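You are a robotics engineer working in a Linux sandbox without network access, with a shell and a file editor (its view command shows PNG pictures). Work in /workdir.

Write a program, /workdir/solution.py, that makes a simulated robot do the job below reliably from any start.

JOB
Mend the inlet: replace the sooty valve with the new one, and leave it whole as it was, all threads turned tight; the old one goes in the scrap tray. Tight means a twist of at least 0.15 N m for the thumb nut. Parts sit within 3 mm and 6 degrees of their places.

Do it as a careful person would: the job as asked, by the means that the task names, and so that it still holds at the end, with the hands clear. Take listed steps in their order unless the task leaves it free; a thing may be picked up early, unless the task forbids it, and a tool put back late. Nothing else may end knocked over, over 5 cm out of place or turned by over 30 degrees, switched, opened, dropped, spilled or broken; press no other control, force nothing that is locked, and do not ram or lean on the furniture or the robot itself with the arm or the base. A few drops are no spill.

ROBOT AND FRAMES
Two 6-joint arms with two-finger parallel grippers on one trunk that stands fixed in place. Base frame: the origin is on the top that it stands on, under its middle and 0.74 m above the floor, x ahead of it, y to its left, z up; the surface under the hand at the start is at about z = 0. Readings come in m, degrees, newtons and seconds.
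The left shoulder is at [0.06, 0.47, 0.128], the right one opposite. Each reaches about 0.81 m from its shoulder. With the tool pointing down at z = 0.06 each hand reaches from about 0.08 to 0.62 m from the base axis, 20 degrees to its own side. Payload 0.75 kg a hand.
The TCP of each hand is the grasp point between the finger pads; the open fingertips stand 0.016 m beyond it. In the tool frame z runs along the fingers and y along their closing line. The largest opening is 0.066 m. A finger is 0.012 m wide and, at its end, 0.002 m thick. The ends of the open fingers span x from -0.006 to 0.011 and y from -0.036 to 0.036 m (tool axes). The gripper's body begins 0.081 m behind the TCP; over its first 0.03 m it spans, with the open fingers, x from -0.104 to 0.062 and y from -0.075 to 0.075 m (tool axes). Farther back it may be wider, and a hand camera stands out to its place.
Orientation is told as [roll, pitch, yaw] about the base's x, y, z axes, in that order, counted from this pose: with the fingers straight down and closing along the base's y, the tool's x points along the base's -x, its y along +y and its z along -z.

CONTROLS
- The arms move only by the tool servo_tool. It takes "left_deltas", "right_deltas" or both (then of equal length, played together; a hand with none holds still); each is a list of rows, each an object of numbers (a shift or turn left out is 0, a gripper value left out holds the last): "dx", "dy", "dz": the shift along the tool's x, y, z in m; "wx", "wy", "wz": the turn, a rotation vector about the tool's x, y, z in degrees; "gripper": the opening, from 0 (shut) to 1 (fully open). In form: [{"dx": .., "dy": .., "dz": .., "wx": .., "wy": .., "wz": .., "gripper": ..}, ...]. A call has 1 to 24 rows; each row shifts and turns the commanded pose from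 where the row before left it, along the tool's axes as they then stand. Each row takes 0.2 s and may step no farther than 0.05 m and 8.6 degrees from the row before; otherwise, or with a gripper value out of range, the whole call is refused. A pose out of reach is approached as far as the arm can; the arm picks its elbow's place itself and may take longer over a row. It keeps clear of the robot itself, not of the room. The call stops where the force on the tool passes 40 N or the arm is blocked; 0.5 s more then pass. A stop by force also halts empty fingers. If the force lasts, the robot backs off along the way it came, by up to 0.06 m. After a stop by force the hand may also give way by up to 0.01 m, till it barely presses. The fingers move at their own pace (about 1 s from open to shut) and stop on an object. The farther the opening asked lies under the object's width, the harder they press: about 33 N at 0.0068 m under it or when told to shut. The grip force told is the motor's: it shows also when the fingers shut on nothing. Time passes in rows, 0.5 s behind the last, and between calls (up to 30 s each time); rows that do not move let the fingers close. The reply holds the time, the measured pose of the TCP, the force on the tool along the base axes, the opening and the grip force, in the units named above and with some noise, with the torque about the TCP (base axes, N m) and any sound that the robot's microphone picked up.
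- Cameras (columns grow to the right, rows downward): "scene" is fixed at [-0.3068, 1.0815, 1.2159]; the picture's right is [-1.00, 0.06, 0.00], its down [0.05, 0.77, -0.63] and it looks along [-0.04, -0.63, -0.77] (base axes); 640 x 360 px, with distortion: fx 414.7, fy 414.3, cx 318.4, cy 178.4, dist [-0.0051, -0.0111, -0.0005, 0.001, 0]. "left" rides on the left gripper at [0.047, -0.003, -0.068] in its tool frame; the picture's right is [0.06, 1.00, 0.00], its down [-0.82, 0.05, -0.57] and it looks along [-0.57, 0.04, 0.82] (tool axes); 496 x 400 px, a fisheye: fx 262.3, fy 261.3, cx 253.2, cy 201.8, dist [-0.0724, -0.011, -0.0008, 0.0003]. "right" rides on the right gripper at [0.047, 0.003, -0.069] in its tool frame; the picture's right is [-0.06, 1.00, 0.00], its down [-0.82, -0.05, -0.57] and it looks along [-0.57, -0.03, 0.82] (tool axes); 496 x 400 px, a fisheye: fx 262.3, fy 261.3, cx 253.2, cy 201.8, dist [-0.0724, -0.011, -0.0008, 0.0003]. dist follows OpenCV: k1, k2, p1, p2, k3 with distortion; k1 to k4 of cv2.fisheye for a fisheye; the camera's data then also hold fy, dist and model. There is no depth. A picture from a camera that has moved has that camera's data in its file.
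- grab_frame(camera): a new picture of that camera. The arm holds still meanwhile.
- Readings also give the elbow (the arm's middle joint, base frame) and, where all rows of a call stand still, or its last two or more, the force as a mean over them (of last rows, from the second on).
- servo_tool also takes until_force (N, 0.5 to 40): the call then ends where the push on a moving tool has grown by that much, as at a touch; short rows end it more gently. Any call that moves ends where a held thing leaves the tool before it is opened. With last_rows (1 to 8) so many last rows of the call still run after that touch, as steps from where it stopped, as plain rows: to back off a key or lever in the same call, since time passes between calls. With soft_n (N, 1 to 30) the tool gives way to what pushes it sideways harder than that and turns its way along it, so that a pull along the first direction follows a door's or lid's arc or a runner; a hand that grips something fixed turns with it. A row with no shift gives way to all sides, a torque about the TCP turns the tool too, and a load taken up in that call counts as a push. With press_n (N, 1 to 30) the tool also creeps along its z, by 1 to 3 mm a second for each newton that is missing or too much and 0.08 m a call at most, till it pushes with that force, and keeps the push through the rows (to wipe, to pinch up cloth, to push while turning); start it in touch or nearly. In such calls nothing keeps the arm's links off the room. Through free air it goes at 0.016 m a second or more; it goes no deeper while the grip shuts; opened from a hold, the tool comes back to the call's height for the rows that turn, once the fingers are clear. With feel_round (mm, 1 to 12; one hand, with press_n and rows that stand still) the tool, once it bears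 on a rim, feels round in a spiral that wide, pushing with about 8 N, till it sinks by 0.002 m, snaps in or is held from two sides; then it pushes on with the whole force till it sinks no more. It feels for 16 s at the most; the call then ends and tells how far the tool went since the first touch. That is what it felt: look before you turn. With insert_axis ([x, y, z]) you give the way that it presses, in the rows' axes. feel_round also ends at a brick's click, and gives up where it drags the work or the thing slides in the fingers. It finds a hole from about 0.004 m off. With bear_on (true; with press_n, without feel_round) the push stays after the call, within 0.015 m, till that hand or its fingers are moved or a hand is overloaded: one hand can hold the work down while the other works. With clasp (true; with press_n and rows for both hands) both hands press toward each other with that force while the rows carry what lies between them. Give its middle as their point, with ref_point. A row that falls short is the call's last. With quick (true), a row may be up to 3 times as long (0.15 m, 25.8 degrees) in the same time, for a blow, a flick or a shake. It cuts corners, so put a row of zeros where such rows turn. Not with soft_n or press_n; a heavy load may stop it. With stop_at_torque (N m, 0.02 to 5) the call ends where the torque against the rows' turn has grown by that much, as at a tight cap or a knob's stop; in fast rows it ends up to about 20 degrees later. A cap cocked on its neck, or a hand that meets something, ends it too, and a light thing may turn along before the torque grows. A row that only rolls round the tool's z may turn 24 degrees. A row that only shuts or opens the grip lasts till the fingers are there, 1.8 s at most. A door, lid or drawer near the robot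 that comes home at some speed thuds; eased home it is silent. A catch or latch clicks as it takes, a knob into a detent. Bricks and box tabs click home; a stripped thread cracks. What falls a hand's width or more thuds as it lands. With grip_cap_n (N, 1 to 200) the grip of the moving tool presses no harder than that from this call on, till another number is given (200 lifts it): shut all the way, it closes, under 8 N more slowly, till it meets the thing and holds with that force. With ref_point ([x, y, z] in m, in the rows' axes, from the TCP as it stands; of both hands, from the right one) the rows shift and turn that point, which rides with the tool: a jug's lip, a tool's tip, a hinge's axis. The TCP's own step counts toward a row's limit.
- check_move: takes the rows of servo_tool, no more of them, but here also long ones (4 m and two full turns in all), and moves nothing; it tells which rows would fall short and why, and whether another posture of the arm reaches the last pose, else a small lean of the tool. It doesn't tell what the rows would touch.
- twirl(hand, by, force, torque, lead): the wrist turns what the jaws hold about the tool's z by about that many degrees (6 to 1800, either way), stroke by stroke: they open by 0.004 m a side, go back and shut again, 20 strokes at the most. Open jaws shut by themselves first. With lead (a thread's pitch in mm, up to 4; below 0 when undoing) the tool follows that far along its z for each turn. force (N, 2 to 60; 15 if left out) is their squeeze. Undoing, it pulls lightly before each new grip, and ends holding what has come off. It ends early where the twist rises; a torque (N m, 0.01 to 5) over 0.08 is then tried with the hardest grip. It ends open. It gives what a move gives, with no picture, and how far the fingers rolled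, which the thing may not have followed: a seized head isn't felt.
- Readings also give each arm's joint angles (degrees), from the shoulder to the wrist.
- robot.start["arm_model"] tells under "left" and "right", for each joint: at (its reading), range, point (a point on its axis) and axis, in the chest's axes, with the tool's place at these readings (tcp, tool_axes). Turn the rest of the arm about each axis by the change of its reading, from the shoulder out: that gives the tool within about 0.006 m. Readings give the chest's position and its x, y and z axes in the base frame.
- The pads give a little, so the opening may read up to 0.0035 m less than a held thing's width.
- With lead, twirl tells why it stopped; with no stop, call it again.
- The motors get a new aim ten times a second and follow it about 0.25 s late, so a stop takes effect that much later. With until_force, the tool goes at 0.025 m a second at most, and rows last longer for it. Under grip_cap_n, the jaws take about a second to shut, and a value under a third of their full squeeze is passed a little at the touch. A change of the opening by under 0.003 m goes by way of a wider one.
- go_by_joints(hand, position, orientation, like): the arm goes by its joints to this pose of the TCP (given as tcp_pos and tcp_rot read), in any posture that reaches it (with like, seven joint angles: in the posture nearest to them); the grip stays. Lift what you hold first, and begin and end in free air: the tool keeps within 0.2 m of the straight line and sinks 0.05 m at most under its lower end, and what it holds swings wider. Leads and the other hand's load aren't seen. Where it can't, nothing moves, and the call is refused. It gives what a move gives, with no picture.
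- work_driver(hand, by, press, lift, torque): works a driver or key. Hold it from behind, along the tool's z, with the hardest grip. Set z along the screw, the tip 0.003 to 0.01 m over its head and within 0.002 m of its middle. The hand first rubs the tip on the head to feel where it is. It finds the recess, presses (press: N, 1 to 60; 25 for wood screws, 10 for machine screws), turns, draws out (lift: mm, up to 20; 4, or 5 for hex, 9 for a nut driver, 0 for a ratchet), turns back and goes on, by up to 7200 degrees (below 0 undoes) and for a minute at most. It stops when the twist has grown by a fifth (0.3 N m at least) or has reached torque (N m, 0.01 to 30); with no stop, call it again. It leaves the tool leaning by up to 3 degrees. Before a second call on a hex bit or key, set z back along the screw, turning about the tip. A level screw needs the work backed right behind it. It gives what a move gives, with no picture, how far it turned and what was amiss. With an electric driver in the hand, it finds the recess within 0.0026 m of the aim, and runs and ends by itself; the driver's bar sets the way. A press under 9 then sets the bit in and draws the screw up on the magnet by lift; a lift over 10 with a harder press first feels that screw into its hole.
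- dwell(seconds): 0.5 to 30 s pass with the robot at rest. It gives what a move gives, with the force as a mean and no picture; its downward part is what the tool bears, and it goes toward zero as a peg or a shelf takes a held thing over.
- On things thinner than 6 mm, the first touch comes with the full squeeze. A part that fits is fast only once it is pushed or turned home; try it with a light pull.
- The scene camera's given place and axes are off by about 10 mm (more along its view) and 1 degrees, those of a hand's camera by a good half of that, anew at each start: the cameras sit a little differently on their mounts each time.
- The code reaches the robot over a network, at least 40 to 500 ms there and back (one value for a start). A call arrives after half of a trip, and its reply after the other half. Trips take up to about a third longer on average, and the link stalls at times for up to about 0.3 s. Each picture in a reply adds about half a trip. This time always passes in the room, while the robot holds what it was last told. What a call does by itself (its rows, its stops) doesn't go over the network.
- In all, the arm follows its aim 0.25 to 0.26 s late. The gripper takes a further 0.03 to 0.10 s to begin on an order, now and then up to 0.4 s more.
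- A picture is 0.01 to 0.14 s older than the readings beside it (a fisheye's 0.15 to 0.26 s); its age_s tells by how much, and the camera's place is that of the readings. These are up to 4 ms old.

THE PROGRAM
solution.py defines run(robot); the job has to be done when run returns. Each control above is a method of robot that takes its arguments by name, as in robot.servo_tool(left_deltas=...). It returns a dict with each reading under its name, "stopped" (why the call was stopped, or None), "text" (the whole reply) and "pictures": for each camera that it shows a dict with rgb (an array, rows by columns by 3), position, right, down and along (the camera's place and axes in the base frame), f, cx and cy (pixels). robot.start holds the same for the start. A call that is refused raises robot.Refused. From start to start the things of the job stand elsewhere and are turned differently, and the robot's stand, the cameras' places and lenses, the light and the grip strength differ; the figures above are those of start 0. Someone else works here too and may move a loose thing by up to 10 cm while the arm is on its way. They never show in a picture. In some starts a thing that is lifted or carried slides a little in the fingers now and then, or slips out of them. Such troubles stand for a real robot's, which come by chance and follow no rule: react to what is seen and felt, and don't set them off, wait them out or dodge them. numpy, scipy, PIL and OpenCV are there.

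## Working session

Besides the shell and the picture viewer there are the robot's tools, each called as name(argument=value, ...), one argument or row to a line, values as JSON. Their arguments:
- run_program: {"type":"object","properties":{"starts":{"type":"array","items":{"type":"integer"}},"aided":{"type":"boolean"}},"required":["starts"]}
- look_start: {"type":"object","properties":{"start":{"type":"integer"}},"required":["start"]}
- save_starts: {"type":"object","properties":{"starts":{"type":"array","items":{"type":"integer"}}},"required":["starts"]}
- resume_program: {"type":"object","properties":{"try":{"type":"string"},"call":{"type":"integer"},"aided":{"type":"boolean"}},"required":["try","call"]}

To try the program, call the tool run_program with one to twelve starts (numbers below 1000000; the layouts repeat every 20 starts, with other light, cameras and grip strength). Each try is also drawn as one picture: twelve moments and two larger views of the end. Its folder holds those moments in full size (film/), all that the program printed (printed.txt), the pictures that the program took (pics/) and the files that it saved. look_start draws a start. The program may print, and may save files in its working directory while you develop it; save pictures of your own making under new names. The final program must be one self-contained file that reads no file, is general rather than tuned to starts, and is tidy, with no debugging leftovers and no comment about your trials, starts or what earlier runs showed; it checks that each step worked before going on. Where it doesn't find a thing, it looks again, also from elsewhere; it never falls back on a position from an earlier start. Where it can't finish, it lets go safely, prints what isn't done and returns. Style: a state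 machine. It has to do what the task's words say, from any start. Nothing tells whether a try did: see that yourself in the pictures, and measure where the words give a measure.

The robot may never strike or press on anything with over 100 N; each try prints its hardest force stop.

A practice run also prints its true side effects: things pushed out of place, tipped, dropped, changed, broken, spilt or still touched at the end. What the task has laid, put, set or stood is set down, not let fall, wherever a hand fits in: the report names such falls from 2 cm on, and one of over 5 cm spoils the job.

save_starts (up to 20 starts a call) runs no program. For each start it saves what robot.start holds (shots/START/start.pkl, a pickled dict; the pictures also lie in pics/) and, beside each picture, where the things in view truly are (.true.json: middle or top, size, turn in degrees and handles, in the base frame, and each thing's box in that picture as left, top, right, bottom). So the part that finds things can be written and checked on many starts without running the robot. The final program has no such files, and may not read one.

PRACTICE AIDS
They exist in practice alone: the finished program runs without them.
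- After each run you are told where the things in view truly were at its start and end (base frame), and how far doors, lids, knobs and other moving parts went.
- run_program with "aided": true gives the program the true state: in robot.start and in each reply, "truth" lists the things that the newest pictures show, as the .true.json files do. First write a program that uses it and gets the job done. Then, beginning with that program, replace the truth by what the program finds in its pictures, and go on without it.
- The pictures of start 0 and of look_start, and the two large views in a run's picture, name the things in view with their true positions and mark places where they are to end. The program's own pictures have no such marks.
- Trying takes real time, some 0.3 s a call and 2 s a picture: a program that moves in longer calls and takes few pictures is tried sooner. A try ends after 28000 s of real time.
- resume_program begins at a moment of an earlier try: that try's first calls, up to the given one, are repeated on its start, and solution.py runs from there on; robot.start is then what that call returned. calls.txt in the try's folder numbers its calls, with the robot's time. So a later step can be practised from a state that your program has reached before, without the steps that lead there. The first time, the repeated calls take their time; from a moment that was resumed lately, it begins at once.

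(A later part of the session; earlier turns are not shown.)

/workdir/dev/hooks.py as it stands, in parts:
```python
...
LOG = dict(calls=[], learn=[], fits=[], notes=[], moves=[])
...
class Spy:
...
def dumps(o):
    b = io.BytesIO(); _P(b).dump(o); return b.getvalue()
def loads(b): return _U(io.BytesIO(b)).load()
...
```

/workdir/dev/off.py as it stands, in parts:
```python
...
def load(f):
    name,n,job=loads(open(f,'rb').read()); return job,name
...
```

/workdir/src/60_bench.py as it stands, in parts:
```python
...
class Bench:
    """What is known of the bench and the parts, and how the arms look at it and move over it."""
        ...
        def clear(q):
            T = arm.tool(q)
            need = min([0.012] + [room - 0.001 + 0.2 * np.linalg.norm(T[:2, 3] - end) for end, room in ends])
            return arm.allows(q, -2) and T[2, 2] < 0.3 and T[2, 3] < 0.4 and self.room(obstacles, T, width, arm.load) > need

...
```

```bash
cd /workdir; sed -n '/^212 /,$p' runs/022_start52/notes.txt | cut -c1-150 | grep -v "look\|fit " | head -120
```

```text
212 over [0. 0.8 5.8 0.1 -0.1 -0.1]
214 hold 0.0451 [0.7 0. -1.2 -0.2 0.1 -0.2]
214 seen [1. 2.5 3. 0.8 -0.8 0.2] felt 2.9
216 hold 0.0451 [0.7 0. -1.2 -0.2 0.1 -0.2]
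217 over [1.1 0.1 4.8 0. 0. -0.1]
219 hold 0.0451 [0.8 0.1 -1.2 -0.1 0. -0.2]
219 seen [2.4 2.2 3. 0.9 -0.7 0.2] felt 2.9
221 hold 0.0451 [0.8 0.1 -1.2 -0.1 0. -0.2]
227 over [-1.3 1.1 6.4 0.1 0. 0.]
229 hold 0.0451 [0.8 0. -1.2 -0.2 0. -0.2]
229 seen [-0.8 2.4 3.1 0.7 -0.1 0.1] felt 3.1
231 hold 0.0451 [0.7 0. -1.2 -0.6 0. -0.2]
235 over [1. -0.9 5.1 -0.1 0. 0.2]
237 hold 0.0451 [0.6 0. -1.2 -0.5 0.8 -0.2]
237 seen [1.2 0.1 0.1 -0.3 -0.5 0.3] felt -0.1
239 hold 0.0451 [0.6 -0.1 -1.3 -0.9 0.8 -0.2]
242 over [-0.1 1.2 5.3 0. -0.2 -0.1]
244 hold 0.0451 [0.6 -0.1 -1.3 -0.6 0.8 -0.2]
244 seen [0.9 3.2 3. 0.9 -0.9 -0.1] felt 3.0
246 hold 0.0451 [0.6 -0.1 -1.2 -0.6 0.8 -0.2]
249 over [-0.1 -1.6 5. -0.2 0.1 -0.1]
251 hold 0.0451 [0.6 0. -1.3 -0.5 0.8 -0.2]
251 seen [-0.2 -1.1 -3.7 0.1 -0.3 -0.1] felt -3.6
254 home [0.6 0.3 0.3 0.4 -0.1 -0.1]
257 == fit_manifold
257 plan manifold right g56 [15. -329. 0.] to [-0. -0. 111.] cpu 0.4
260 plan manifold right g56 [-42. -352. -0.] to [-0. -0. 111.] cpu 0.4
265 close 0.0236 0.026
268 hold 0.0233 [1.1 0.1 -0.4 0.2 -0.1 0.2]
270 hold 0.0233 [1.1 0. -0.4 0.1 -0.1 0.2]
273 hold 0.0233 [1.1 0. -0.4 0.2 -0.1 0.2]
277 over [0.2 -0.1 3.3 0.2 -0.1 -0.1]
279 hold 0.0233 [1.1 0.1 -0.5 0.6 -0.1 0.1]
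279 seen [-0.3 0.1 -0.8 0.1 -0.3 0.] felt -1.1
281 hold 0.0233 [1.1 0. -0.5 0.6 -0.1 0.1]
284 over [1.2 0.4 3.2 0.1 0. 0.1]
286 hold 0.0233 [1. 0.1 -0.6 0.9 -0.1 0.1]
286 seen [2. 1.1 0.4 0.2 -0.4 -0.1] felt 0.3
288 hold 0.0233 [1. 0.1 -0.6 0.9 -0.1 0.1]
294 over [-1.5 0. 3. 0. 0.1 0.1]
296 hold 0.0233 [1. 0.1 -0.7 1.2 -0.1 0.]
296 seen [0.8 1.8 0.4 0.2 -0.5 -0.6] felt 0.3
298 hold 0.0233 [1. 0.1 -0.7 1.2 -0.1 0.]
301 over [0.9 -0.9 2.9 0. 0.1 0.]
303 hold 0.0233 [1. 0.1 -0.7 1.5 -0.1 -0.1]
303 seen [2. 0.2 0.4 0.3 -0.5 0.1] felt 0.4
305 hold 0.0233 [1. 0.1 -0.7 1.6 -0.1 -0.1]
307 over [-0.6 0.9 2.8 0. 0. -0.1]
309 hold 0.0232 [1. 0.1 -0.8 1.8 -0.1 -0.2]
309 seen [0.8 2.8 0.5 0.3 -0.4 -0.1] felt 0.5
311 hold 0.0232 [1. 0.1 -0.8 1.8 -0.1 -0.2]
314 over [-0.1 -1.1 1.9 0. 0. 0.]
316 hold 0.0232 [1. 0.1 -0.9 1.8 -0.2 -0.2]
316 seen [-0.2 0.2 -1.8 0.3 -0.2 0.] felt -1.9
318 hold 0.0232 [1. 0.1 -0.8 1.8 -0.1 -0.2]
324 over [0.3 1.1 2.9 0. 0.2 0.]
326 hold 0.0232 [1. 0.1 -0.9 2.1 -0.1 -0.3]
326 seen [1.7 2.8 0.4 0.3 -0.2 0.2] felt 0.1
328 hold 0.0232 [1. 0.1 -1. 2. -0.2 -0.3]
333 over [-0.9 -0.3 2.6 0. -0.1 0.1]
335 hold 0.0231 [0.9 0.1 -1. 2.1 -0.2 -0.4]
335 seen [-0.2 1.2 0.4 0.3 -0.3 0.] felt 0.3
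337 hold 0.0231 [0.9 0.1 -1. 2.1 -0.2 -0.4]
341 over [2.5 0.1 2.1 0. 0. -0.2]
343 hold 0.0231 [0.9 0.2 -1.1 2.4 -0.2 -0.5]
343 seen [3.2 1. 0.3 0.3 -0.3 -0.1] felt 0.1
345 hold 0.0231 [0.9 0.2 -1.1 2.4 -0.2 -0.5]
349 over [1.6 1.8 2.8 0. 0. -0.1]
351 hold 0.0231 [0.9 0.2 -1.2 2.8 -0.2 -0.6]
351 seen [2.8 3.2 0.5 0.3 -0.3 -0.4] felt 0.4
353 hold 0.0231 [0.9 0.2 -1.2 2.4 -0.3 -0.6]
359 over [-1. 1.9 2.7 -0.2 0.1 -0.1]
361 hold 0.023 [0.9 0.2 -1.3 2.5 -0.4 -0.6]
361 seen [0.5 4.1 0.5 0.2 -0.3 -0.2] felt 0.3
363 hold 0.023 [0.9 0.2 -1.3 2.5 -0.4 -0.6]
366 over [-2.1 1.2 2.1 0. 0.1 0.]
368 hold 0.023 [0.8 0.2 -1.5 2.7 -0.5 -0.7]
368 seen [-1.2 1.9 0.6 0.3 -0.2 -0.2] felt 0.4
370 hold 0.023 [0.8 0.2 -1.6 2.5 -0.2 -0.7]
375 over [-2. -0.9 2.1 0. 0. 0.3]
377 hold 0.023 [0.6 0.3 -2.6 2.1 0.7 -0.7]
377 seen [-1.3 0.2 -0.9 0.8 0.6 -0.1] felt -2.0
379 hold 0.023 [2. 0.5 -7.1 2.5 -0.4 -0.7]
385 over [-1.2 -0.8 6.3 0.6 -0.3 0.3]
387 hold 0.0234 [2. 0.5 -7.1 2.5 -0.4 -0.7]
387 seen [-2.5 0.9 2. 0.9 -0.2 -0.2] felt 2.0
389 hold 0.0234 [3.4 1.4 -16.6 4.4 -2.8 -2.]
395 over [-2.1 -0.5 0.9 -0.1 0.3 0.1]
396 TROUBLE the right arm was stopped: stopped in row 7 (right hand): the force on the tool passed its limit at 42 N (the readings are from after the 
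396 == recover
400 TROUBLE there is no place for the manifold
400 == recover
404 TROUBLE there is no place for the manifold
404 == recover
408 TROUBLE there is no place for the manifold
408 == recover
412 TROUBLE there is no place for the manifold
412 == recover
416 TROUBLE there is no place for the manifold
416 == recover
420 TROUBLE there is no place for the manifold
420 == give_up
```

```bash
cd /workdir; sed -n 1,60p dev/show.py; python3 dev/show.py 022_start52 370 377 379 387 389 399 -c 3 -s 1.2; grep -E "^(37[0-9]|38[0-9]|39[0-9]) " runs/022_start52/notes.txt | cut -c1-200
```

```text
"""python3 dev/show.py RUN ids [-s scale] [-c cols] [-k crop] : pictures with the last fits drawn"""
import sys,glob,pickle,cv2,numpy as np,argparse
sys.path.insert(0,'/workdir/dev')
from mont import mont
a=argparse.ArgumentParser();a.add_argument('run');a.add_argument('ids',nargs='*');a.add_argument('-c',type=int,default=3);a.add_argument('-s',type=float,default=1.3);a.add_argument('-k',type=int,nargs=4);a.add_argument('-n',action='store_true');a.add_argument('-o',default='tmp/m.png');a.add_argument('-m',type=int,default=3)
a=a.parse_args()
d=sorted(glob.glob('runs/%s*'%a.run))[0]
L=pickle.load(open(d+'/log.pkl','rb'))
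fs=sorted(glob.glob(d+'/pics/*.png'),key=lambda f:int(f.split('/')[-1].split('_')[0]))
num=lambda f:int(f.split('/')[-1].split('_')[0])
calls=[c[0] for c in L['calls'] if c[1]=='grab_frame'];fs=[f for f in fs if num(f)>0];order=dict(zip(fs,calls));fs=list(order);num=order.get
if a.ids: fs=[f for i in a.ids for f in fs if int(i.split('-')[0])<=num(f)<=int(i.split('-')[-1])]
ims=[];s=a.s
for f in fs:
    im=cv2.resize(cv2.imread(f),None,fx=s,fy=s,interpolation=cv2.INTER_CUBIC)
    F=[x for x in L['fits'] if x['id'] and x['id'][0]==num(f) and x.get('keep',True)][-a.m:]
    if not a.n:
      for x in F:
        for p in x['all']: cv2.circle(im,tuple(((p+.5)*s-.5).round().astype(int)),1,(255,0,255),-1)
        for p,e in zip(x['px'],x['misses']): cv2.circle(im,tuple(((p+.5)*s-.5).round().astype(int)),1,(0,255,0) if abs(e)<1 else (0,255,255) if e>0 else (0,0,255),-1)
    if a.k: im=im[int(a.k[1]*s):int(a.k[3]*s),int(a.k[0]*s):int(a.k[2]*s)].copy()
    cv2.putText(im,str(num(f))+f.split('_')[-1][0]+' '+' '.join('%d/%d'%(x['good'],x['sought']) for x in F),(3,14),0,0.5,(0,255,255),1)
    ims.append(im)
mont(ims,a.o,a.c)
370 look r 53/56 corr [0. 0. 0. 0. 0. 0.] slid [-0.1 0. 0.] at [-10 1 154]
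370 fit manifold 120/133 moved [-0.1 0. 0.2 0.2 0.2 0.] tilt 0
370 hold 0.023 [0.8 0.2 -1.6 2.5 -0.2 -0.7]
375 over [-2. -0.9 2.1 0. 0. 0.3]
377 look r 79/81 corr [0. 0. 0. 0. 0. 0.] slid [0. 0.1 0.] at [-9 1 149]
377 fit manifold 99/141 moved [-0.2 0.2 1.1 0.4 1. 0.1] tilt 1
377 hold 0.023 [0.6 0.3 -2.6 2.1 0.7 -0.7]
377 seen [-1.3 0.2 -0.9 0.8 0.6 -0.1] felt -2.0
379 look r 80/82 corr [0.1 0.1 0.1 0. 0. 0.] slid [-0.1 -0.2 0.] at [-8 0 155]
379 fit manifold 105/154 moved [-0.9 -0.1 5.4 -0.4 -1.1 0.] tilt 1
379 hold 0.023 [2. 0.5 -7.1 2.5 -0.4 -0.7]
385 over [-1.2 -0.8 6.3 0.6 -0.3 0.3]
387 look r 76/79 corr [-0.1 -0.2 0. -0.1 0. 0.] slid [0.1 -0.1 0.] at [-9 1 147]
387 hold 0.0234 [2. 0.5 -7.1 2.5 -0.4 -0.7]
387 seen [-2.5 0.9 2. 0.9 -0.2 -0.2] felt 2.0
389 look r 53/54 corr [0. 0. 0. 0. 0. 0.] slid [0. 0. 0.] at [-9 1 146]
389 fit manifold 103/181 moved [0.2 -0.1 12.1 -1.9 -2.4 1.2] tilt 2
389 hold 0.0234 [3.4 1.4 -16.6 4.4 -2.8 -2.]
395 over [-2.1 -0.5 0.9 -0.1 0.3 0.1]
396 TROUBLE the right arm was stopped: stopped in row 7 (right hand): the force on the tool passed its limit at 42 N (the readings are from after the stop); the commanded pose is now the measured one
396 == recover
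```

View /workdir/tmp/m.png

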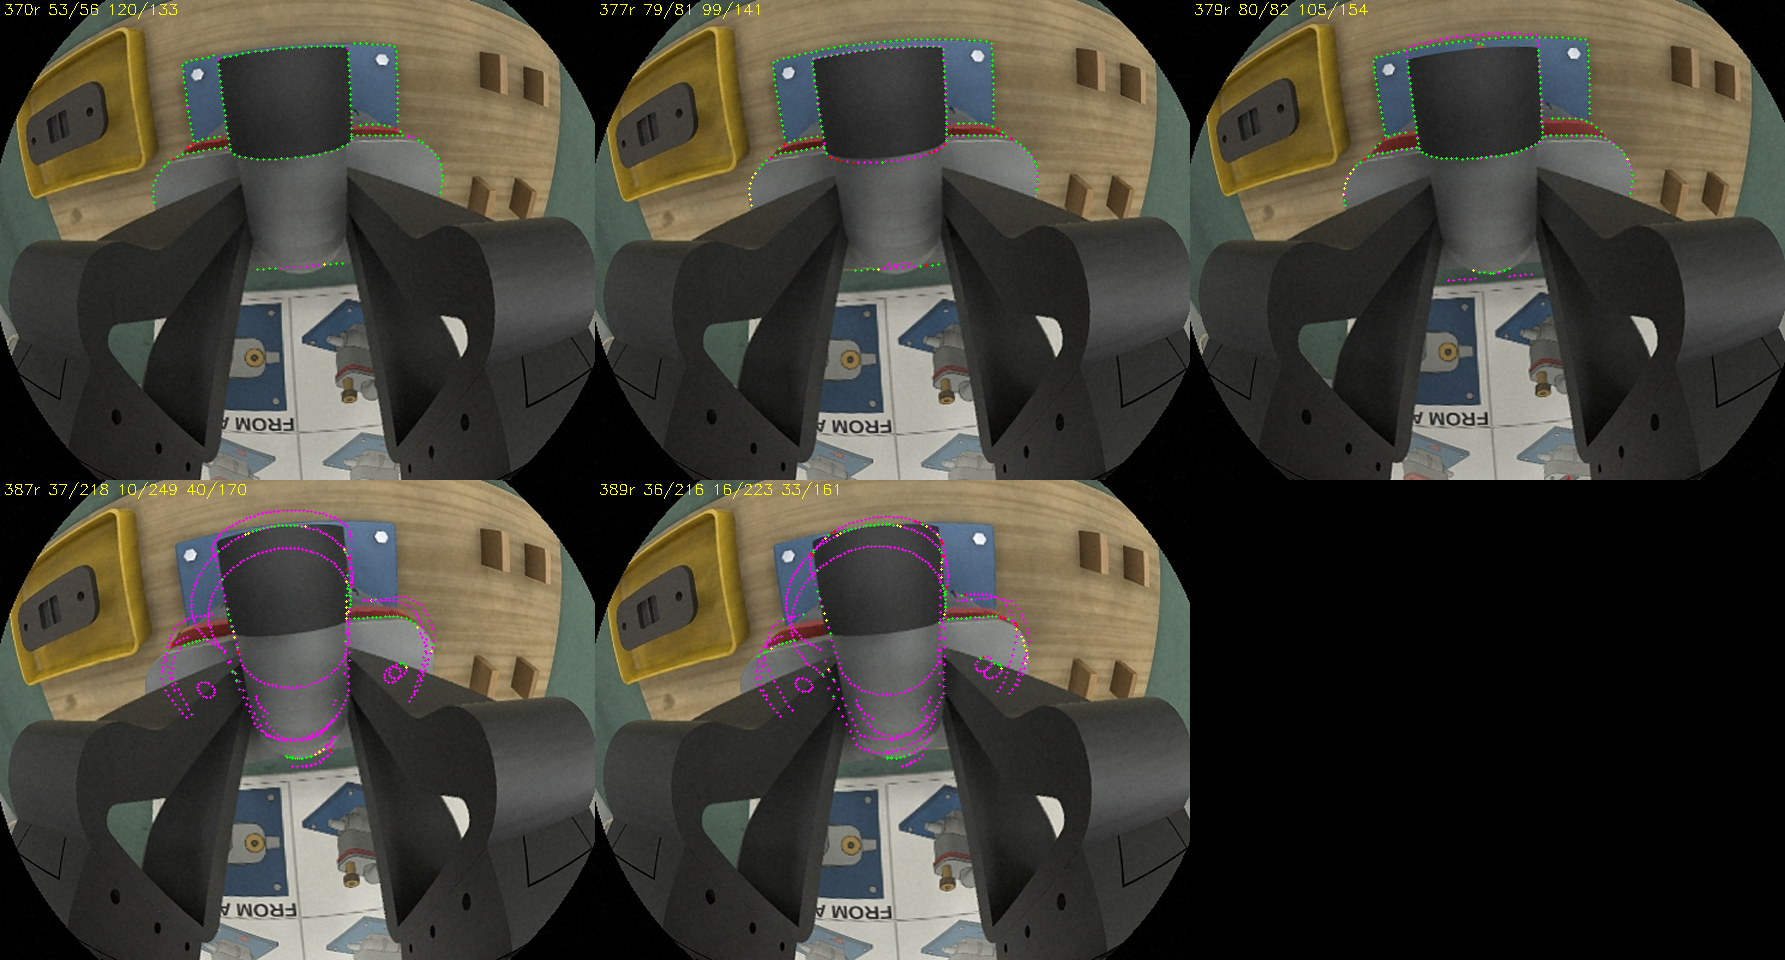

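```bash
cd /workdir; cat src/40_vision.py; cat dev/t21.py; cat dev/off.py; cat dev/hooks.py
```

```text
# ------------------------------------------------------------------ pictures

def shows(colour, rgb, slack=0.0):
    """Where the white-balanced pixels have the named colour; slack from 0 to 1 admits paler ones."""
    total = rgb.sum(-1)
    r, g, b = np.moveaxis(rgb, -1, 0) / (total + 15)
    if colour == "blue":
        return (b - r > 0.09 - 0.04 * slack) & (b - g > 0.035 - 0.02 * slack)
    if colour == "wood":
        return (r - b > 0.07) & (r - b < 0.24) & (r - g < 0.11) & (total > 90)
    if colour == "red":
        return r - g > 0.19 - 0.05 * slack
    if colour == "yellow":
        return (r - b > 0.24 - 0.04 * slack) & (r - g < 0.16) & (g - b > 0.165 - 0.03 * slack)
    if colour == "brass":
        return (r - b > 0.185 - 0.035 * slack) & (r - g < 0.18) & (g - b > 0.11 - 0.03 * slack)
    if colour == "grey":
        return (abs(r - b + 0.01) < 0.05 + 0.015 * slack) & (g - r < 0.028 + 0.008 * slack) & (total > 115 - 25 * slack)
    if colour == "soot":
        return (abs(r - b - 0.02) < 0.045 + 0.025 * slack) & (g - r < 0.012 + 0.012 * slack) & (total < 330 + 40 * slack)
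    return (total < 190 + 40 * slack) & (abs(r - b - 0.02) < 0.08) & (g - r < 0.03 + 0.01 * slack)


# For each colour that is sought, the colours of the things that may be taken for it.
ALIKE = {"brass": ("brass", "yellow", "wood"), "red": (), "yellow": (),
         "grey": (None, "soot"), "soot": (None, "grey", "dark")}


class View:
    """One picture with its lens."""

    def __init__(self, picture, gains=1.0):
        self.rgb = (picture["rgb"] * gains).astype(np.float32)
        self.focus = np.array([picture["f"], picture["fy"]])
        self.centre = np.array([picture["cx"], picture["cy"]])
        self.dist, self.fisheye = np.asarray(picture["dist"]), picture["model"] == "fisheye"
        axes = np.array([picture["right"], picture["down"], picture["along"]]).T
        self.given = pose(Rotation.from_matrix(axes).as_matrix(), picture["position"])

    def pixels(self, points):
        """Where points, given in the camera's frame, appear."""
        r = np.hypot(points[..., 0], points[..., 1]) + 1e-12
        t = np.minimum(np.arctan2(r, points[..., 2]), 1.5 if self.fisheye else 1.0)
        if self.fisheye:
            bent = t * np.polyval(np.r_[self.dist[::-1], 1], t * t)
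        else:
            bent = np.tan(t) * np.polyval([self.dist[1], self.dist[0], 1], np.tan(t) ** 2)
        return points[..., :2] * (bent / r)[..., None] * self.focus + self.centre

    def rays(self, pixels):
        """The directions, in the camera's frame, in which pixels look."""
        t = np.linspace(0, 1.2 if self.fisheye else 0.95, 300)
        radii = (self.pixels(np.c_[np.sin(t), 0 * t, np.cos(t)])[:, 0] - self.centre[0]) / self.focus[0]
        flat = (np.asarray(pixels) - self.centre) / self.focus
        t = np.interp(np.linalg.norm(flat, axis=-1, keepdims=True), radii, t)
        return np.concatenate([unit(flat) * np.sin(t), np.cos(t)], -1)

    def covers(self, pixels, border=4):
        rows, columns = self.rgb.shape[:2]
        inside = (pixels > border).all(-1) & (pixels < (columns - 1 - border, rows - 1 - border)).all(-1)
        return inside & (np.linalg.norm(pixels - self.centre, axis=-1) < 246 - border) if self.fisheye else inside

    def grid(self, step=1):
        rows, columns = self.rgb.shape[:2]
        return np.stack(np.meshgrid(np.arange(0, columns, step), np.arange(0, rows, step)), -1) + (step - 1) / 2

    def colours(self, pixels):
        pixels = np.asarray(pixels, np.float32)
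        return cv2.remap(self.rgb, pixels[..., 0], pixels[..., 1], cv2.INTER_LINEAR)

    def find_edges(self, T, points, tangents, out, inside, outside, reach):
        """Seeks each point of a line across it; gives the points found, their pixels and the normals there."""
        seen = apply(T, points)
        start = self.pixels(seen)
        along = unit(self.pixels(seen + 1e-4 * tangents @ T[:3, :3].T) - start)
        across = np.c_[along[:, 1], -along[:, 0]]
        across *= np.sign(((self.pixels(seen + 1e-4 * out @ T[:3, :3].T) - start) * across).sum(1))[:, None]
        half, side = int(2 * reach), 6
        steps = np.arange(-half - side, half + side + 1) / 2
        line = start[:, None] + steps[None, :, None] * across[:, None]
        profile = sum(self.colours(line + k * along[:, None]) for k in (-1, 0, 1)) / 3
        i = np.arange(side, len(steps) - side)
        within, beyond = profile[:, i - side], profile[:, i + side]
        change = (profile[:, i + 1] + profile[:, i + 2] - profile[:, i - 1] - profile[:, i - 2]) / 2
        own, other = (within, beyond) if inside else (beyond, within)
        colour = inside or outside
        shade = (change * unit(own)).sum(-1)
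        strength = np.sqrt(np.maximum((change ** 2).sum(-1) - 0.9 * shade ** 2 * (colour not in ("dark", "soot")), 0))
        fits = shows(colour, own, 1)
        if inside and outside:
            fits &= shows(outside, other, 1)
        elif colour == "dark":
            fits &= (shade > 0) & (other.sum(-1) > 1.25 * own.sum(-1))
        elif colour == "soot":
            fits &= ~shows(colour, other) | (other.sum(-1) > 1.25 * own.sum(-1))
        elif inside == "brass":
            fits = fits & ~shows(colour, other) | shows(colour, own, 2) & ~shows(colour, other, 3.5)
        elif inside:
            fits &= shows("wood", other) if colour == "blue" else ~shows(colour, other)
        else:
            fits &= ~shows(colour, other) | (other.sum(-1) < 0.6 * own.sum(-1))
        fits[:, 1:-1] &= (strength[:, 1:-1] >= strength[:, :-2]) & (strength[:, 1:-1] >= strength[:, 2:])
        fits[:, [0, -1]] = False
        score = np.where(fits & (strength > 4), strength * np.exp(-0.5 * (steps[i] / reach) ** 2), 0)
        found = np.flatnonzero(score.max(1) > 0)
        best = score[found].argmax(1)
        before, peak, after = (strength[found, best + k] for k in (-1, 0, 1))
        offset = steps[i][best] + 0.25 * (before - after) / np.minimum(before - 2 * peak + after, -1e-6)
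        return points[found], start[found] + offset[:, None] * across[found], across[found]


class Fit:
    """The pose T of a model in a camera's frame, fitted to the edges in a picture.

    lines(eye) gives the model's visible lines. prior and covariance tell where the model is expected.
    info and pull are the picture's own evidence, as normal equations about T.
    """

    def __init__(self, view, lines, prior, covariance, reach, start=None):
        self.T = prior if start is None else start
        stiffness = np.linalg.inv(covariance)
        reaches = [reach * 0.6 ** k for k in range(8) if reach * 0.6 ** k > 3.5] + [3.5, 2.5]
        for reach in reaches:
            self.match(view, lines(inverse(self.T)[:3, 3]), reach)
            for _ in range(3):
                self.weigh(view, max(0.7, reach / 2.5 - 0.3))
                self.T = self.T @ nudge(np.linalg.solve(
                    self.info + stiffness, self.pull - stiffness @ six(inverse(prior) @ self.T)))
        self.weigh(view, 0.7)
        self.good = int((abs(self.misses) < 1.0).sum())
        self.share = self.good / max(self.sought, 1)
        away = six(inverse(prior) @ self.T)
        self.surprise = away @ stiffness @ away
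        self.score = (1 / (1 + (self.misses / 0.7) ** 2)).sum() - self.surprise / 2

    def match(self, view, lines, reach):
        found = [(np.zeros((0, 3)), np.zeros((0, 2)), np.zeros((0, 2)))]
        self.sought = 0
        for points, tangents, out, inside, outside in lines:
            keep = view.covers(view.pixels(apply(self.T, points)))
            self.sought += keep.sum()
            if keep.any():
                found.append(view.find_edges(self.T, points[keep], tangents[keep], out[keep], inside, outside, reach))
        self.points, self.targets, self.normals = (np.vstack(x) for x in zip(*found))

    def weigh(self, view, scale):
        seen = apply(self.T, self.points)
        pixels = view.pixels(seen)
        slope = np.stack([((view.pixels(seen + 1e-5 * axis) - pixels) * self.normals).sum(1) / 1e-5
                          for axis in self.T[:3, :3].T], 1)
        rows = np.c_[slope, np.cross(self.points, slope)]
        self.misses = ((self.targets - pixels) * self.normals).sum(1)
        weights = 1 / (scale * (1 + (self.misses / scale) ** 2)) ** 2
        self.info = rows.T @ (weights[:, None] * rows)
        self.pull = rows.T @ (weights * self.misses)

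    def evidence(self, about, floor):
        """Information and pull about another pose, blunted by the covariance floor."""
        blunt = np.linalg.inv(np.eye(6) + self.info @ floor)
        info = blunt @ self.info
        return info, info @ six(inverse(about) @ self.T) + blunt @ self.pull


def visible(things, blockers=(), step=0.02):
    """A function that gives the lines of things (shape, pose) that the others and the blockers leave in sight."""
    def lines(eye):
        for k, (shape, T) in enumerate(things):
            for points, tangents, out, inside, outside in shape.edges(apply(inverse(T), eye), step):
                points, seen = apply(T, points), np.ones(len(points), bool)
                for other, place in [*things[:k], *things[k + 1:], *blockers]:
                    back = inverse(place)
                    seen &= ~other.hides(apply(back, eye), apply(back, points), 0.001)
                yield points[seen], tangents[seen] @ T[:3, :3].T, out[seen] @ T[:3, :3].T, inside, outside
    return lines


def finger_lines(width):
    lines = []
    for T, (a, b, out, n) in itertools.product(finger_poses(width), FINGER_LINES):
        side = T[:3, :3] @ np.subtract(b, a)
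        lines.append((apply(T, np.linspace(a, b, n + 2)[1:-1]), np.tile(unit(side), (n, 1)),
                      np.tile(T[:3, :3] @ out, (n, 1)), "dark", None))
    return lambda eye: lines


def find_plate(view, camera, xs, ys, yaws):
    """The pose on the table at which a picture best shows a blue plate on wood, and how well."""
    cell, pad = 0.004, 0.1
    x, y = np.arange(xs[0] - pad, xs[1] + pad, cell), np.arange(ys[0] - pad, ys[1] + pad, cell)
    grid = np.stack(np.meshgrid(x, y, [PLATE_TOP], indexing="ij"), -1)[:, :, 0]
    pixels = view.pixels(apply(inverse(camera), grid))
    rgb, seen = view.colours(pixels), view.covers(pixels)
    blue, wood = ((shows(c, rgb) & seen).astype(np.float32) for c in ("blue", "wood"))
    span = np.arange(-pad, pad + cell / 2, cell)
    best = (0.0, None)
    for yaw in yaws:
        local = abs(np.stack(np.meshgrid(span, span, indexing="ij"), -1) @ turn(Z, yaw)[:2, :2])
        plate = (local < PLATE).all(-1).astype(np.float32)
        rim = (local < (0.08, 0.088)).all(-1).astype(np.float32) - plate
        plate, rim = plate / plate.sum(), rim / rim.sum()
        score = np.minimum(cv2.filter2D(blue, -1, plate - rim), 0.6) + 0.5 * cv2.filter2D(wood, -1, rim - plate)
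        score *= (cv2.filter2D(blue, -1, plate) > 0.1) & (cv2.filter2D(wood, -1, rim) > 0.2)
        i, j = np.unravel_index(score.argmax(), score.shape)
        if score[i, j] - 0.001 * abs(yaw) > best[0]:
            best = (score[i, j] - 0.001 * abs(yaw), shift(x[i], y[j], 0) @ turn(Z, yaw))
    return best


"""replay the search pictures: python3 dev/t21.py RUN.. """
from off import *
import copy,re
def upgrade(job):
    fresh=Job.__new__(Job)
    class R: start=pickle.load(open('/workdir/shots/0/start.pkl','rb'))
    Job.__init__(fresh,R)
    for p,q in zip(job.parts,fresh.parts):
        for k,v in vars(q).items():
            if not hasattr(p,k) or k in('doubt','lying','flips'): setattr(p,k,v)
    for k,v in vars(fresh).items():
        if not hasattr(job,k): setattr(job,k,v)
    return job
TN={'thumb nut':'thumb nut','manifold':'inlet manifold','new valve':'new valve','sooty valve':'sooty valve','scrap tray':'scrap tray'}
def cases(run,state='search'):
    d='/workdir/runs/'+run; L=runlog(run); C={c[0]:c for c in L['calls']}
    h=next(np.array(t['centre'])*(1,1,0) for c in L['calls'] for t in c[3].get('truth',[]) if t['name']=='inlet housing')
    for f in sorted(glob.glob(d+'/state_*.pkl')):
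        n=int(f[-7:-4])
        if '%d == %s'%(n,state) not in L['notes']: continue
        job,name=load(f)
        if name!=state: continue
        k=min((k for k in L['pics'] if k>n),default=None)
        if k is None: continue
        yield n,k,upgrade(job),L,C,h
def at(job,L,C,k):
    for a in job.arms: a.hear(next(C[j][3] for j in range(k,0,-1) if 'left_tcp_rot' in C[j][3]))
    arm=job.arms[C[k][2]['camera']=='right']; v=View(L['pics'][k],arm.gains); v.id=(k,arm.name); v.q=arm.q
    return arm,v
def centre(p): c=p.shape.corners; return apply(p.place,(c.min(0)+c.max(0))/2)
if __name__=='__main__':
  for run in sys.argv[1:]:
    out=[]
    for n,k,job,L,C,h in cases(run):
        part=next(p for p in job.parts if p.lost); arm,v=at(job,L,C,k); job.look(arm,v)
        tr=[(np.array(t['centre'])-h,t['tilt']) for t in C[k][3]['truth'] if t['name']==TN[part.name] and 'centre' in t]
        if part in job.nuts: tr=[t for t in tr if all(np.linalg.norm(t[0]-centre(o))>.02 for o in job.nuts if o is not part)]
        t0=time.process_time(); v.hints=[]
        ok=job.find_on_housing(arm,v,part) or job.locate(arm,v,part,plainly=arm.pose[2,3]>.2)
        hs=''.join('+' if tr and np.linalg.norm(p-tr[0][0])<.03 else '-' for p in v.hints)
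        if ok: e=np.linalg.norm(centre(part)-tr[0][0])*1000 if tr else 999; r='%s%.0f/%.0f'%('' if e<12 else 'WRONG',e,angle(part.place[:3,2],Z)-(tr[0][1] if tr else 0))
        else: r=('miss' if tr else '.')+hs
        out.append('%d%s%s:%s'%(k,part.name[:2],'c' if arm.pose[2,3]<.2 else '',r))
        for x in LOG.values(): x.clear()
    print(run,' '.join(out),flush=True)
"""offline: from off import *; job,name=load('runs/007_start0/state_013.pkl')"""
import glob,sys,os
sys.path.insert(0,'/workdir/dev')
for _f in sorted(glob.glob('/workdir/src/*.py'))+['/workdir/dev/hooks.py']: exec(compile(open(_f).read(),_f,'exec'))
from mont import mont
def load(f):
    name,n,job=loads(open(f,'rb').read()); return job,name
def runlog(run):
    d=sorted(glob.glob('/workdir/runs/%s*'%run))[0]; L=pickle.load(open(d+'/log.pkl','rb'))
    num=lambda f:int(os.path.basename(f).split('_')[0])
    fs=[f for f in sorted(glob.glob(d+'/pics/*.png'),key=num) if num(f)>0]
    cs=[c for c in L['calls'] if c[1]=='grab_frame']; L['pics']={}
    for f,c in zip(fs[-len(cs):],cs):
        p=dict(list(c[3]['pictures'].values())[0]); p['rgb']=cv2.imread(f)[:,:,::-1].copy(); L['pics'][c[0]]=p
    return L
def drawfit(v,fits,s=2,lines=None):
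    im=cv2.resize(np.clip(v.rgb[:,:,::-1],0,255).astype(np.uint8),None,fx=s,fy=s,interpolation=cv2.INTER_CUBIC)
    for f in fits:
        if lines:
            for l in lines(inverse(f.T)[:3,3]):
                for a in v.pixels(apply(f.T,l[0])): cv2.circle(im,tuple(((a+.5)*s-.5).round().astype(int)),1,(255,0,255),-1)
        for a,e in zip(v.pixels(apply(f.T,f.points)),f.misses):
            cv2.circle(im,tuple(((a+.5)*s-.5).round().astype(int)),1,(0,255,0) if abs(e)<.7 else (0,255,255) if e>0 else (0,0,255),-1)
    return im
def wire(im,v,T,pts,s,col=(255,0,255),closed=True):
    pts=np.asarray(pts,float)
    if closed: pts=np.vstack([pts,pts[:1]])
    q=np.vstack([np.linspace(a,b,8) for a,b in zip(pts,pts[1:])])
    cv2.polylines(im,[(((v.pixels(apply(T,q))+.5)*s-.5)*8).round().astype(np.int32)],False,col,1,cv2.LINE_AA,shift=3)
def zoom(v,s): return cv2.resize(np.clip(v.rgb[:,:,::-1],0,255).astype(np.uint8),None,fx=s,fy=s,interpolation=cv2.INTER_CUBIC)
def crop(im,c,h):
    im=cv2.copyMakeBorder(im,2*h,2*h,2*h,2*h,0); x,y=np.clip(np.asarray(c).astype(int)+2*h,h,np.array(im.shape[1::-1])-h); return im[y-h:y+h,x-h:x+h].copy()
def benchfit(L,n): return [f for f in L['fits'] if f['id'] and f['id'][0]==n][0]['T']
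import pickle, traceback, time, base64, zlib
np.set_printoptions(linewidth=200, suppress=True, precision=4)
LOG = dict(calls=[], learn=[], fits=[], notes=[], moves=[])
STATE = None
def mm(x): return np.r_[x[:3]*1e3, np.degrees(x[3:])].round(1) + 0
def note(*a):
    LOG['notes'].append('%d ' % Spy.n + ' '.join(' '.join(str(x) for x in a).split()).replace('[ ', '[').replace(' ]', ']'))
class Spy:
    n = 0
    def __init__(s, robot): s.r = robot; s.start = robot.start; s.Refused = robot.Refused
    def __getattr__(s, name):
        f = getattr(s.r, name)
        def call(**k):
            Spy.n += 1
            o = f(**k)
            c = {a: b for a, b in o.items() if a != 'pictures'}
            if 'pictures' in o: c['pictures'] = {h: {a: b for a, b in p.items() if a != 'rgb'} for h, p in o['pictures'].items()}
            LOG['calls'].append((Spy.n, name, k, c))
            return o
        return call
_pic = Arm.picture
def picture(s):
    v = _pic(s); v.id = (Spy.n, s.name); v.q = s.q.copy(); v.width = s.width; return v
Arm.picture = picture
_learn = Belief.learn
def learn(s, function, fit, floor):
    pred = function(s.x)
    _learn(s, function, fit, floor)
    LOG['learn'].append(dict(n=Spy.n, what=function.__name__, id=getattr(fit.view, 'id', None), q=getattr(fit.view, 'q', None), T=fit.T, info=fit.info, pull=fit.pull, pred=pred, post=function(s.x), x=s.x.copy(), good=fit.good, sought=fit.sought))
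Belief.learn = learn
_fit = Fit.__init__
def fit_init(s, view, lines, prior, *a, **k):
    _fit(s, view, lines, prior, *a, **k); s.view = view
    LOG['fits'].append(dict(id=getattr(view, 'id', None), prior=prior, T=s.T, good=s.good, sought=s.sought, score=s.score, px=view.pixels(apply(s.T, s.points)).astype(np.float32), misses=s.misses.astype(np.float32),
                            all=np.vstack([np.zeros((0, 2))]+[view.pixels(apply(s.T, l[0])) for l in lines(inverse(s.T)[:3, 3])]).astype(np.float32)))
Fit.__init__ = fit_init
_follow = Arm.follow
def follow(s, path, *a, **k):
    q0, t0 = s.q.copy(), s.pose
    r = _follow(s, path, *a, **k)
    LOG['moves'].append(dict(n=Spy.n, arm=s.name, q0=q0, goal=path[-1], q=s.q.copy(), miss=gap(s.pose, s.tool(path[-1])), way=gap(s.tool(path[-1]), t0), stopped=s.stopped, k=k))
    return r
Arm.follow = follow
def _wrap(name):
    f = getattr(Job, name)
    def g(s):
        note('==', name)
        robot = s.robot
        for a in s.arms + [s]: a.robot = None
        open('state_%03d.pkl' % Spy.n, 'wb').write(dumps((name, Spy.n, s)))
        for a in s.arms + [s]: a.robot = robot
        return f(s)
    setattr(Job, name, g)
import io
class _P(pickle.Pickler):
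    def persistent_id(s, o):
        return _NAMES.get(id(o))
class _U(pickle.Unpickler):
    def persistent_load(s, n): return eval(n)
_NAMES = {id(v): k for k, v in list(globals().items()) if isinstance(v, Shape) or (isinstance(v, type) and v.__module__ == Job.__module__) or k.endswith('_GRASPS')}
for _k in [k for k in _NAMES.values() if k.endswith('_GRASPS')]:
    for _i, _g in enumerate(globals()[_k]): _NAMES[id(_g)] = '%s[%d]' % (_k, _i)
def dumps(o):
    b = io.BytesIO(); _P(b).dump(o); return b.getvalue()
def loads(b): return _U(io.BytesIO(b)).load()
for _n in [n for n, f in vars(Job).items() if callable(f) and f.__code__.co_argcount == 1 and not n.startswith('_') and n != 'choose']: _wrap(_n)
_look = Bench.look
def look(s, arm, view=None, but=None):
    t0, h0, n = arm.pose, s.housing.pose, len(LOG['fits']); v = _look(s, arm, view, but)
    note('look', arm.name[0], ' '.join('%d/%d' % (f['good'], f['sought']) for f in LOG['fits'][n:]), 'corr', mm(gap(arm.pose, t0)), 'slid', mm(gap(s.housing.pose, h0))[[0, 1, 5]], 'at', (1000 * arm.pose[:3, 3]).round().astype(int)); return v
Bench.look = look
_fp = Bench.fit_part
def fit_part(s, arm, view, part, T, *a, **k):
    f = _fp(s, arm, view, part, T, *a, **k)
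    LOG['fits'][-1].update(part=part.name, gains=arm.gains, sound=f.sound, pipe=((abs(f.misses) < 1) & (f.points[:, 2] > .012)).sum())
    if f.sound or not (a[2:] or part.lost): note('  fit', part.name, '%d/%d' % (f.good, f.sought), 'moved', mm(gap(f.place, T)), 'tilt %.0f' % angle(f.place[:3, 2], Z))
    return f
Bench.fit_part = fit_part
_detour = Bench.detour
def detour(s, arm, goal, clear):
    t = time.process_time(); p = _detour(s, arm, goal, clear)
    note('detour', arm.name, p and len(p), 'top', p and round(max(arm.tool(q)[2, 3] for q in p), 2), np.degrees(arm.q).round(), np.degrees(arm.joints(goal)).round(), 'cpu %.1f' % (time.process_time() - t)); return p
Bench.detour = detour
_plan = Planner.plan
def plan(s, part, *a):
    t = time.process_time(); way = _plan(s, part, *a)
    if not way: note('plan', part.name, 'none at', mm(six(part.place)), 'cpu %.1f' % (time.process_time() - t)); return way
    holds, place = way
    note('plan', part.name, *['%s g%d %s' % (arm.name, part.grasps.index(g), (1000 * T[:3, 3]).round()) for arm, g, T in holds], 'to', (1000 * place[:3, 3]).round(), 'cpu %.1f' % (time.process_time() - t)); return way
Planner.plan = plan
def resume(robot):
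    name, Spy.n, job = loads(zlib.decompress(base64.b64decode(STATE)))
    for a in job.arms + [job]: a.robot = robot
    return job, name
def main(robot):
    if not STATE: return _run(robot)
    job, state = resume(robot)
    job.run(state)
_run = globals().get('run')
def run(robot):
    t = time.process_time()
    try: main(Spy(robot))
    except Exception: print(traceback.format_exc()[-1500:])
    pickle.dump(LOG, open('log.pkl', 'wb'))
    open('notes.txt', 'w').write('\n'.join(LOG['notes']) + '\n')
    print('calls', Spy.n, 'pics', sum(c[1] == 'grab_frame' for c in LOG['calls']), 'cpu %.0f' % (time.process_time() - t))
```

```bash
cd /workdir; cp -r src tmp/src_022
cat > dev/t27.py <<'E'
"""collect measure_hold cases by replaying runs with the source they ran: python3 dev/t27.py RUN.. -> tmp/holds/RUN.pkl"""
import glob,sys,os
for _f in sorted(glob.glob('/workdir/tmp/src_022/*.py'))+['/workdir/dev/hooks.py']: exec(compile(open(_f).read(),_f,'exec'))
def runlog(run):
    d=sorted(glob.glob('/workdir/runs/%s*'%run))[0]; L=pickle.load(open(d+'/log.pkl','rb'))
    num=lambda f:int(os.path.basename(f).split('_')[0])
    fs=[f for f in sorted(glob.glob(d+'/pics/*.png'),key=num) if num(f)>0]
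    cs=[c for c in L['calls'] if c[1]=='grab_frame']; L['pics']={}
    for f,c in zip(fs[-len(cs):],cs):
        p=dict(list(c[3]['pictures'].values())[0]); p['rgb']=cv2.imread(f)[:,:,::-1].copy(); L['pics'][c[0]]=p
    return L
class End(Exception): pass
class Replay:
    class Refused(Exception): pass
    def __init__(s,L,n): s.C={c[0]:c for c in L['calls']}; s.L=L; s.n=n; s.start=None
    def __getattr__(s,name):
        def f(**k):
            s.n+=1
            c=s.C.get(s.n)
            if not c or c[1]!=name: raise End()
            o=dict(c[3])
            if name=='grab_frame': o['pictures']={k['camera']:s.L['pics'][s.n]}
            return o
        return f
os.makedirs('/workdir/tmp/holds',exist_ok=True); os.makedirs('/tmp/scratch',exist_ok=True); os.chdir('/tmp/scratch')
_mh=Bench.measure_hold
OUT=[]
def mh(s,arm,view):
    rb=s.robot
    for a in s.arms+[s]: a.robot=None
    OUT.append((Spy.n,arm.name,dumps(s)))
    for a in s.arms+[s]: a.robot=rb
    return _mh(s,arm,view)
Bench.measure_hold=mh
for run in sys.argv[1:]:
    L=runlog(run); OUT.clear()
    for f in sorted(glob.glob('/workdir/runs/%s/state_*.pkl'%run)):
        name,n,job=loads(open(f,'rb').read())
        if name in('find_bench','survey','search','tighten','inspect'): continue
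        Spy.n=n; r=Spy(Replay(L,n))
        for a in job.arms+[job]: a.robot=r
        try: getattr(job,name)()
        except (End,Trouble,Awkward): pass
        for x in LOG.values(): x.clear()
    pickle.dump(OUT,open('/workdir/tmp/holds/%s.pkl'%run,'wb')); print(run,len(OUT),flush=True)
E
(time python3 dev/t27.py 022_start52 022_start41 022_start42 022_start43 022_start44 022_start45) > tmp/a.txt 2>&1 &
(time python3 dev/t27.py 022_start46 022_start47 022_start48 022_start49 022_start50 022_start51) > tmp/b.txt 2>&1 ; wait; cat tmp/a.txt tmp/b.txt
```

```text
Still running in the background as job /tmp/bash_jobs.1000/190e6d2405d0 (pid 8444).
```

```bash
cd /workdir; cat tmp/a.txt tmp/b.txt; ls -la tmp/holds; ls /tmp/bash_jobs.1000/190e6d2405d0; ps aux | grep t27 | head
```

```text
Not finished: the manifold is not on its seat; the nuts have not both been tightened
022_start52 61
022_start41 42
022_start42 51
022_start43 39
022_start44 51
022_start45 27

real	12m34.105s
user	12m13.629s
sys	0m2.440s
022_start46 33
022_start47 38
022_start48 45
022_start49 28
022_start50 32
022_start51 29

real	6m32.890s
user	6m12.605s
sys	0m1.756s
total 49308
drwxr-xr-x 2 agent agent    4096 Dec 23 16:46 .
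drwxr-xr-x 6 agent agent    4096 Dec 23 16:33 ..
-rw-r--r-- 1 agent agent 4861144 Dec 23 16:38 022_start41.pkl
-rw-r--r-- 1 agent agent 5289796 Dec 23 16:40 022_start42.pkl
-rw-r--r-- 1 agent agent 4050861 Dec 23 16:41 022_start43.pkl
-rw-r--r-- 1 agent agent 5680842 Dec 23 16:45 022_start44.pkl
-rw-r--r-- 1 agent agent 2797119 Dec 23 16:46 022_start45.pkl
-rw-r--r-- 1 agent agent 3427189 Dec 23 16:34 022_start46.pkl
-rw-r--r-- 1 agent agent 3946768 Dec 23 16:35 022_start47.pkl
-rw-r--r-- 1 agent agent 4663507 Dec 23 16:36 022_start48.pkl
-rw-r--r-- 1 agent agent 2906743 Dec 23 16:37 022_start49.pkl
-rw-r--r-- 1 agent agent 3315444 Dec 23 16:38 022_start50.pkl
-rw-r--r-- 1 agent agent 3206503 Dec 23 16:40 022_start51.pkl
-rw-r--r-- 1 agent agent 6320215 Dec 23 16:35 022_start52.pkl
pid
rc
stderr
stdout
waiter
agent     8592  0.0  0.0   4320  2664 ?        S    17:09   0:00 grep t27
```

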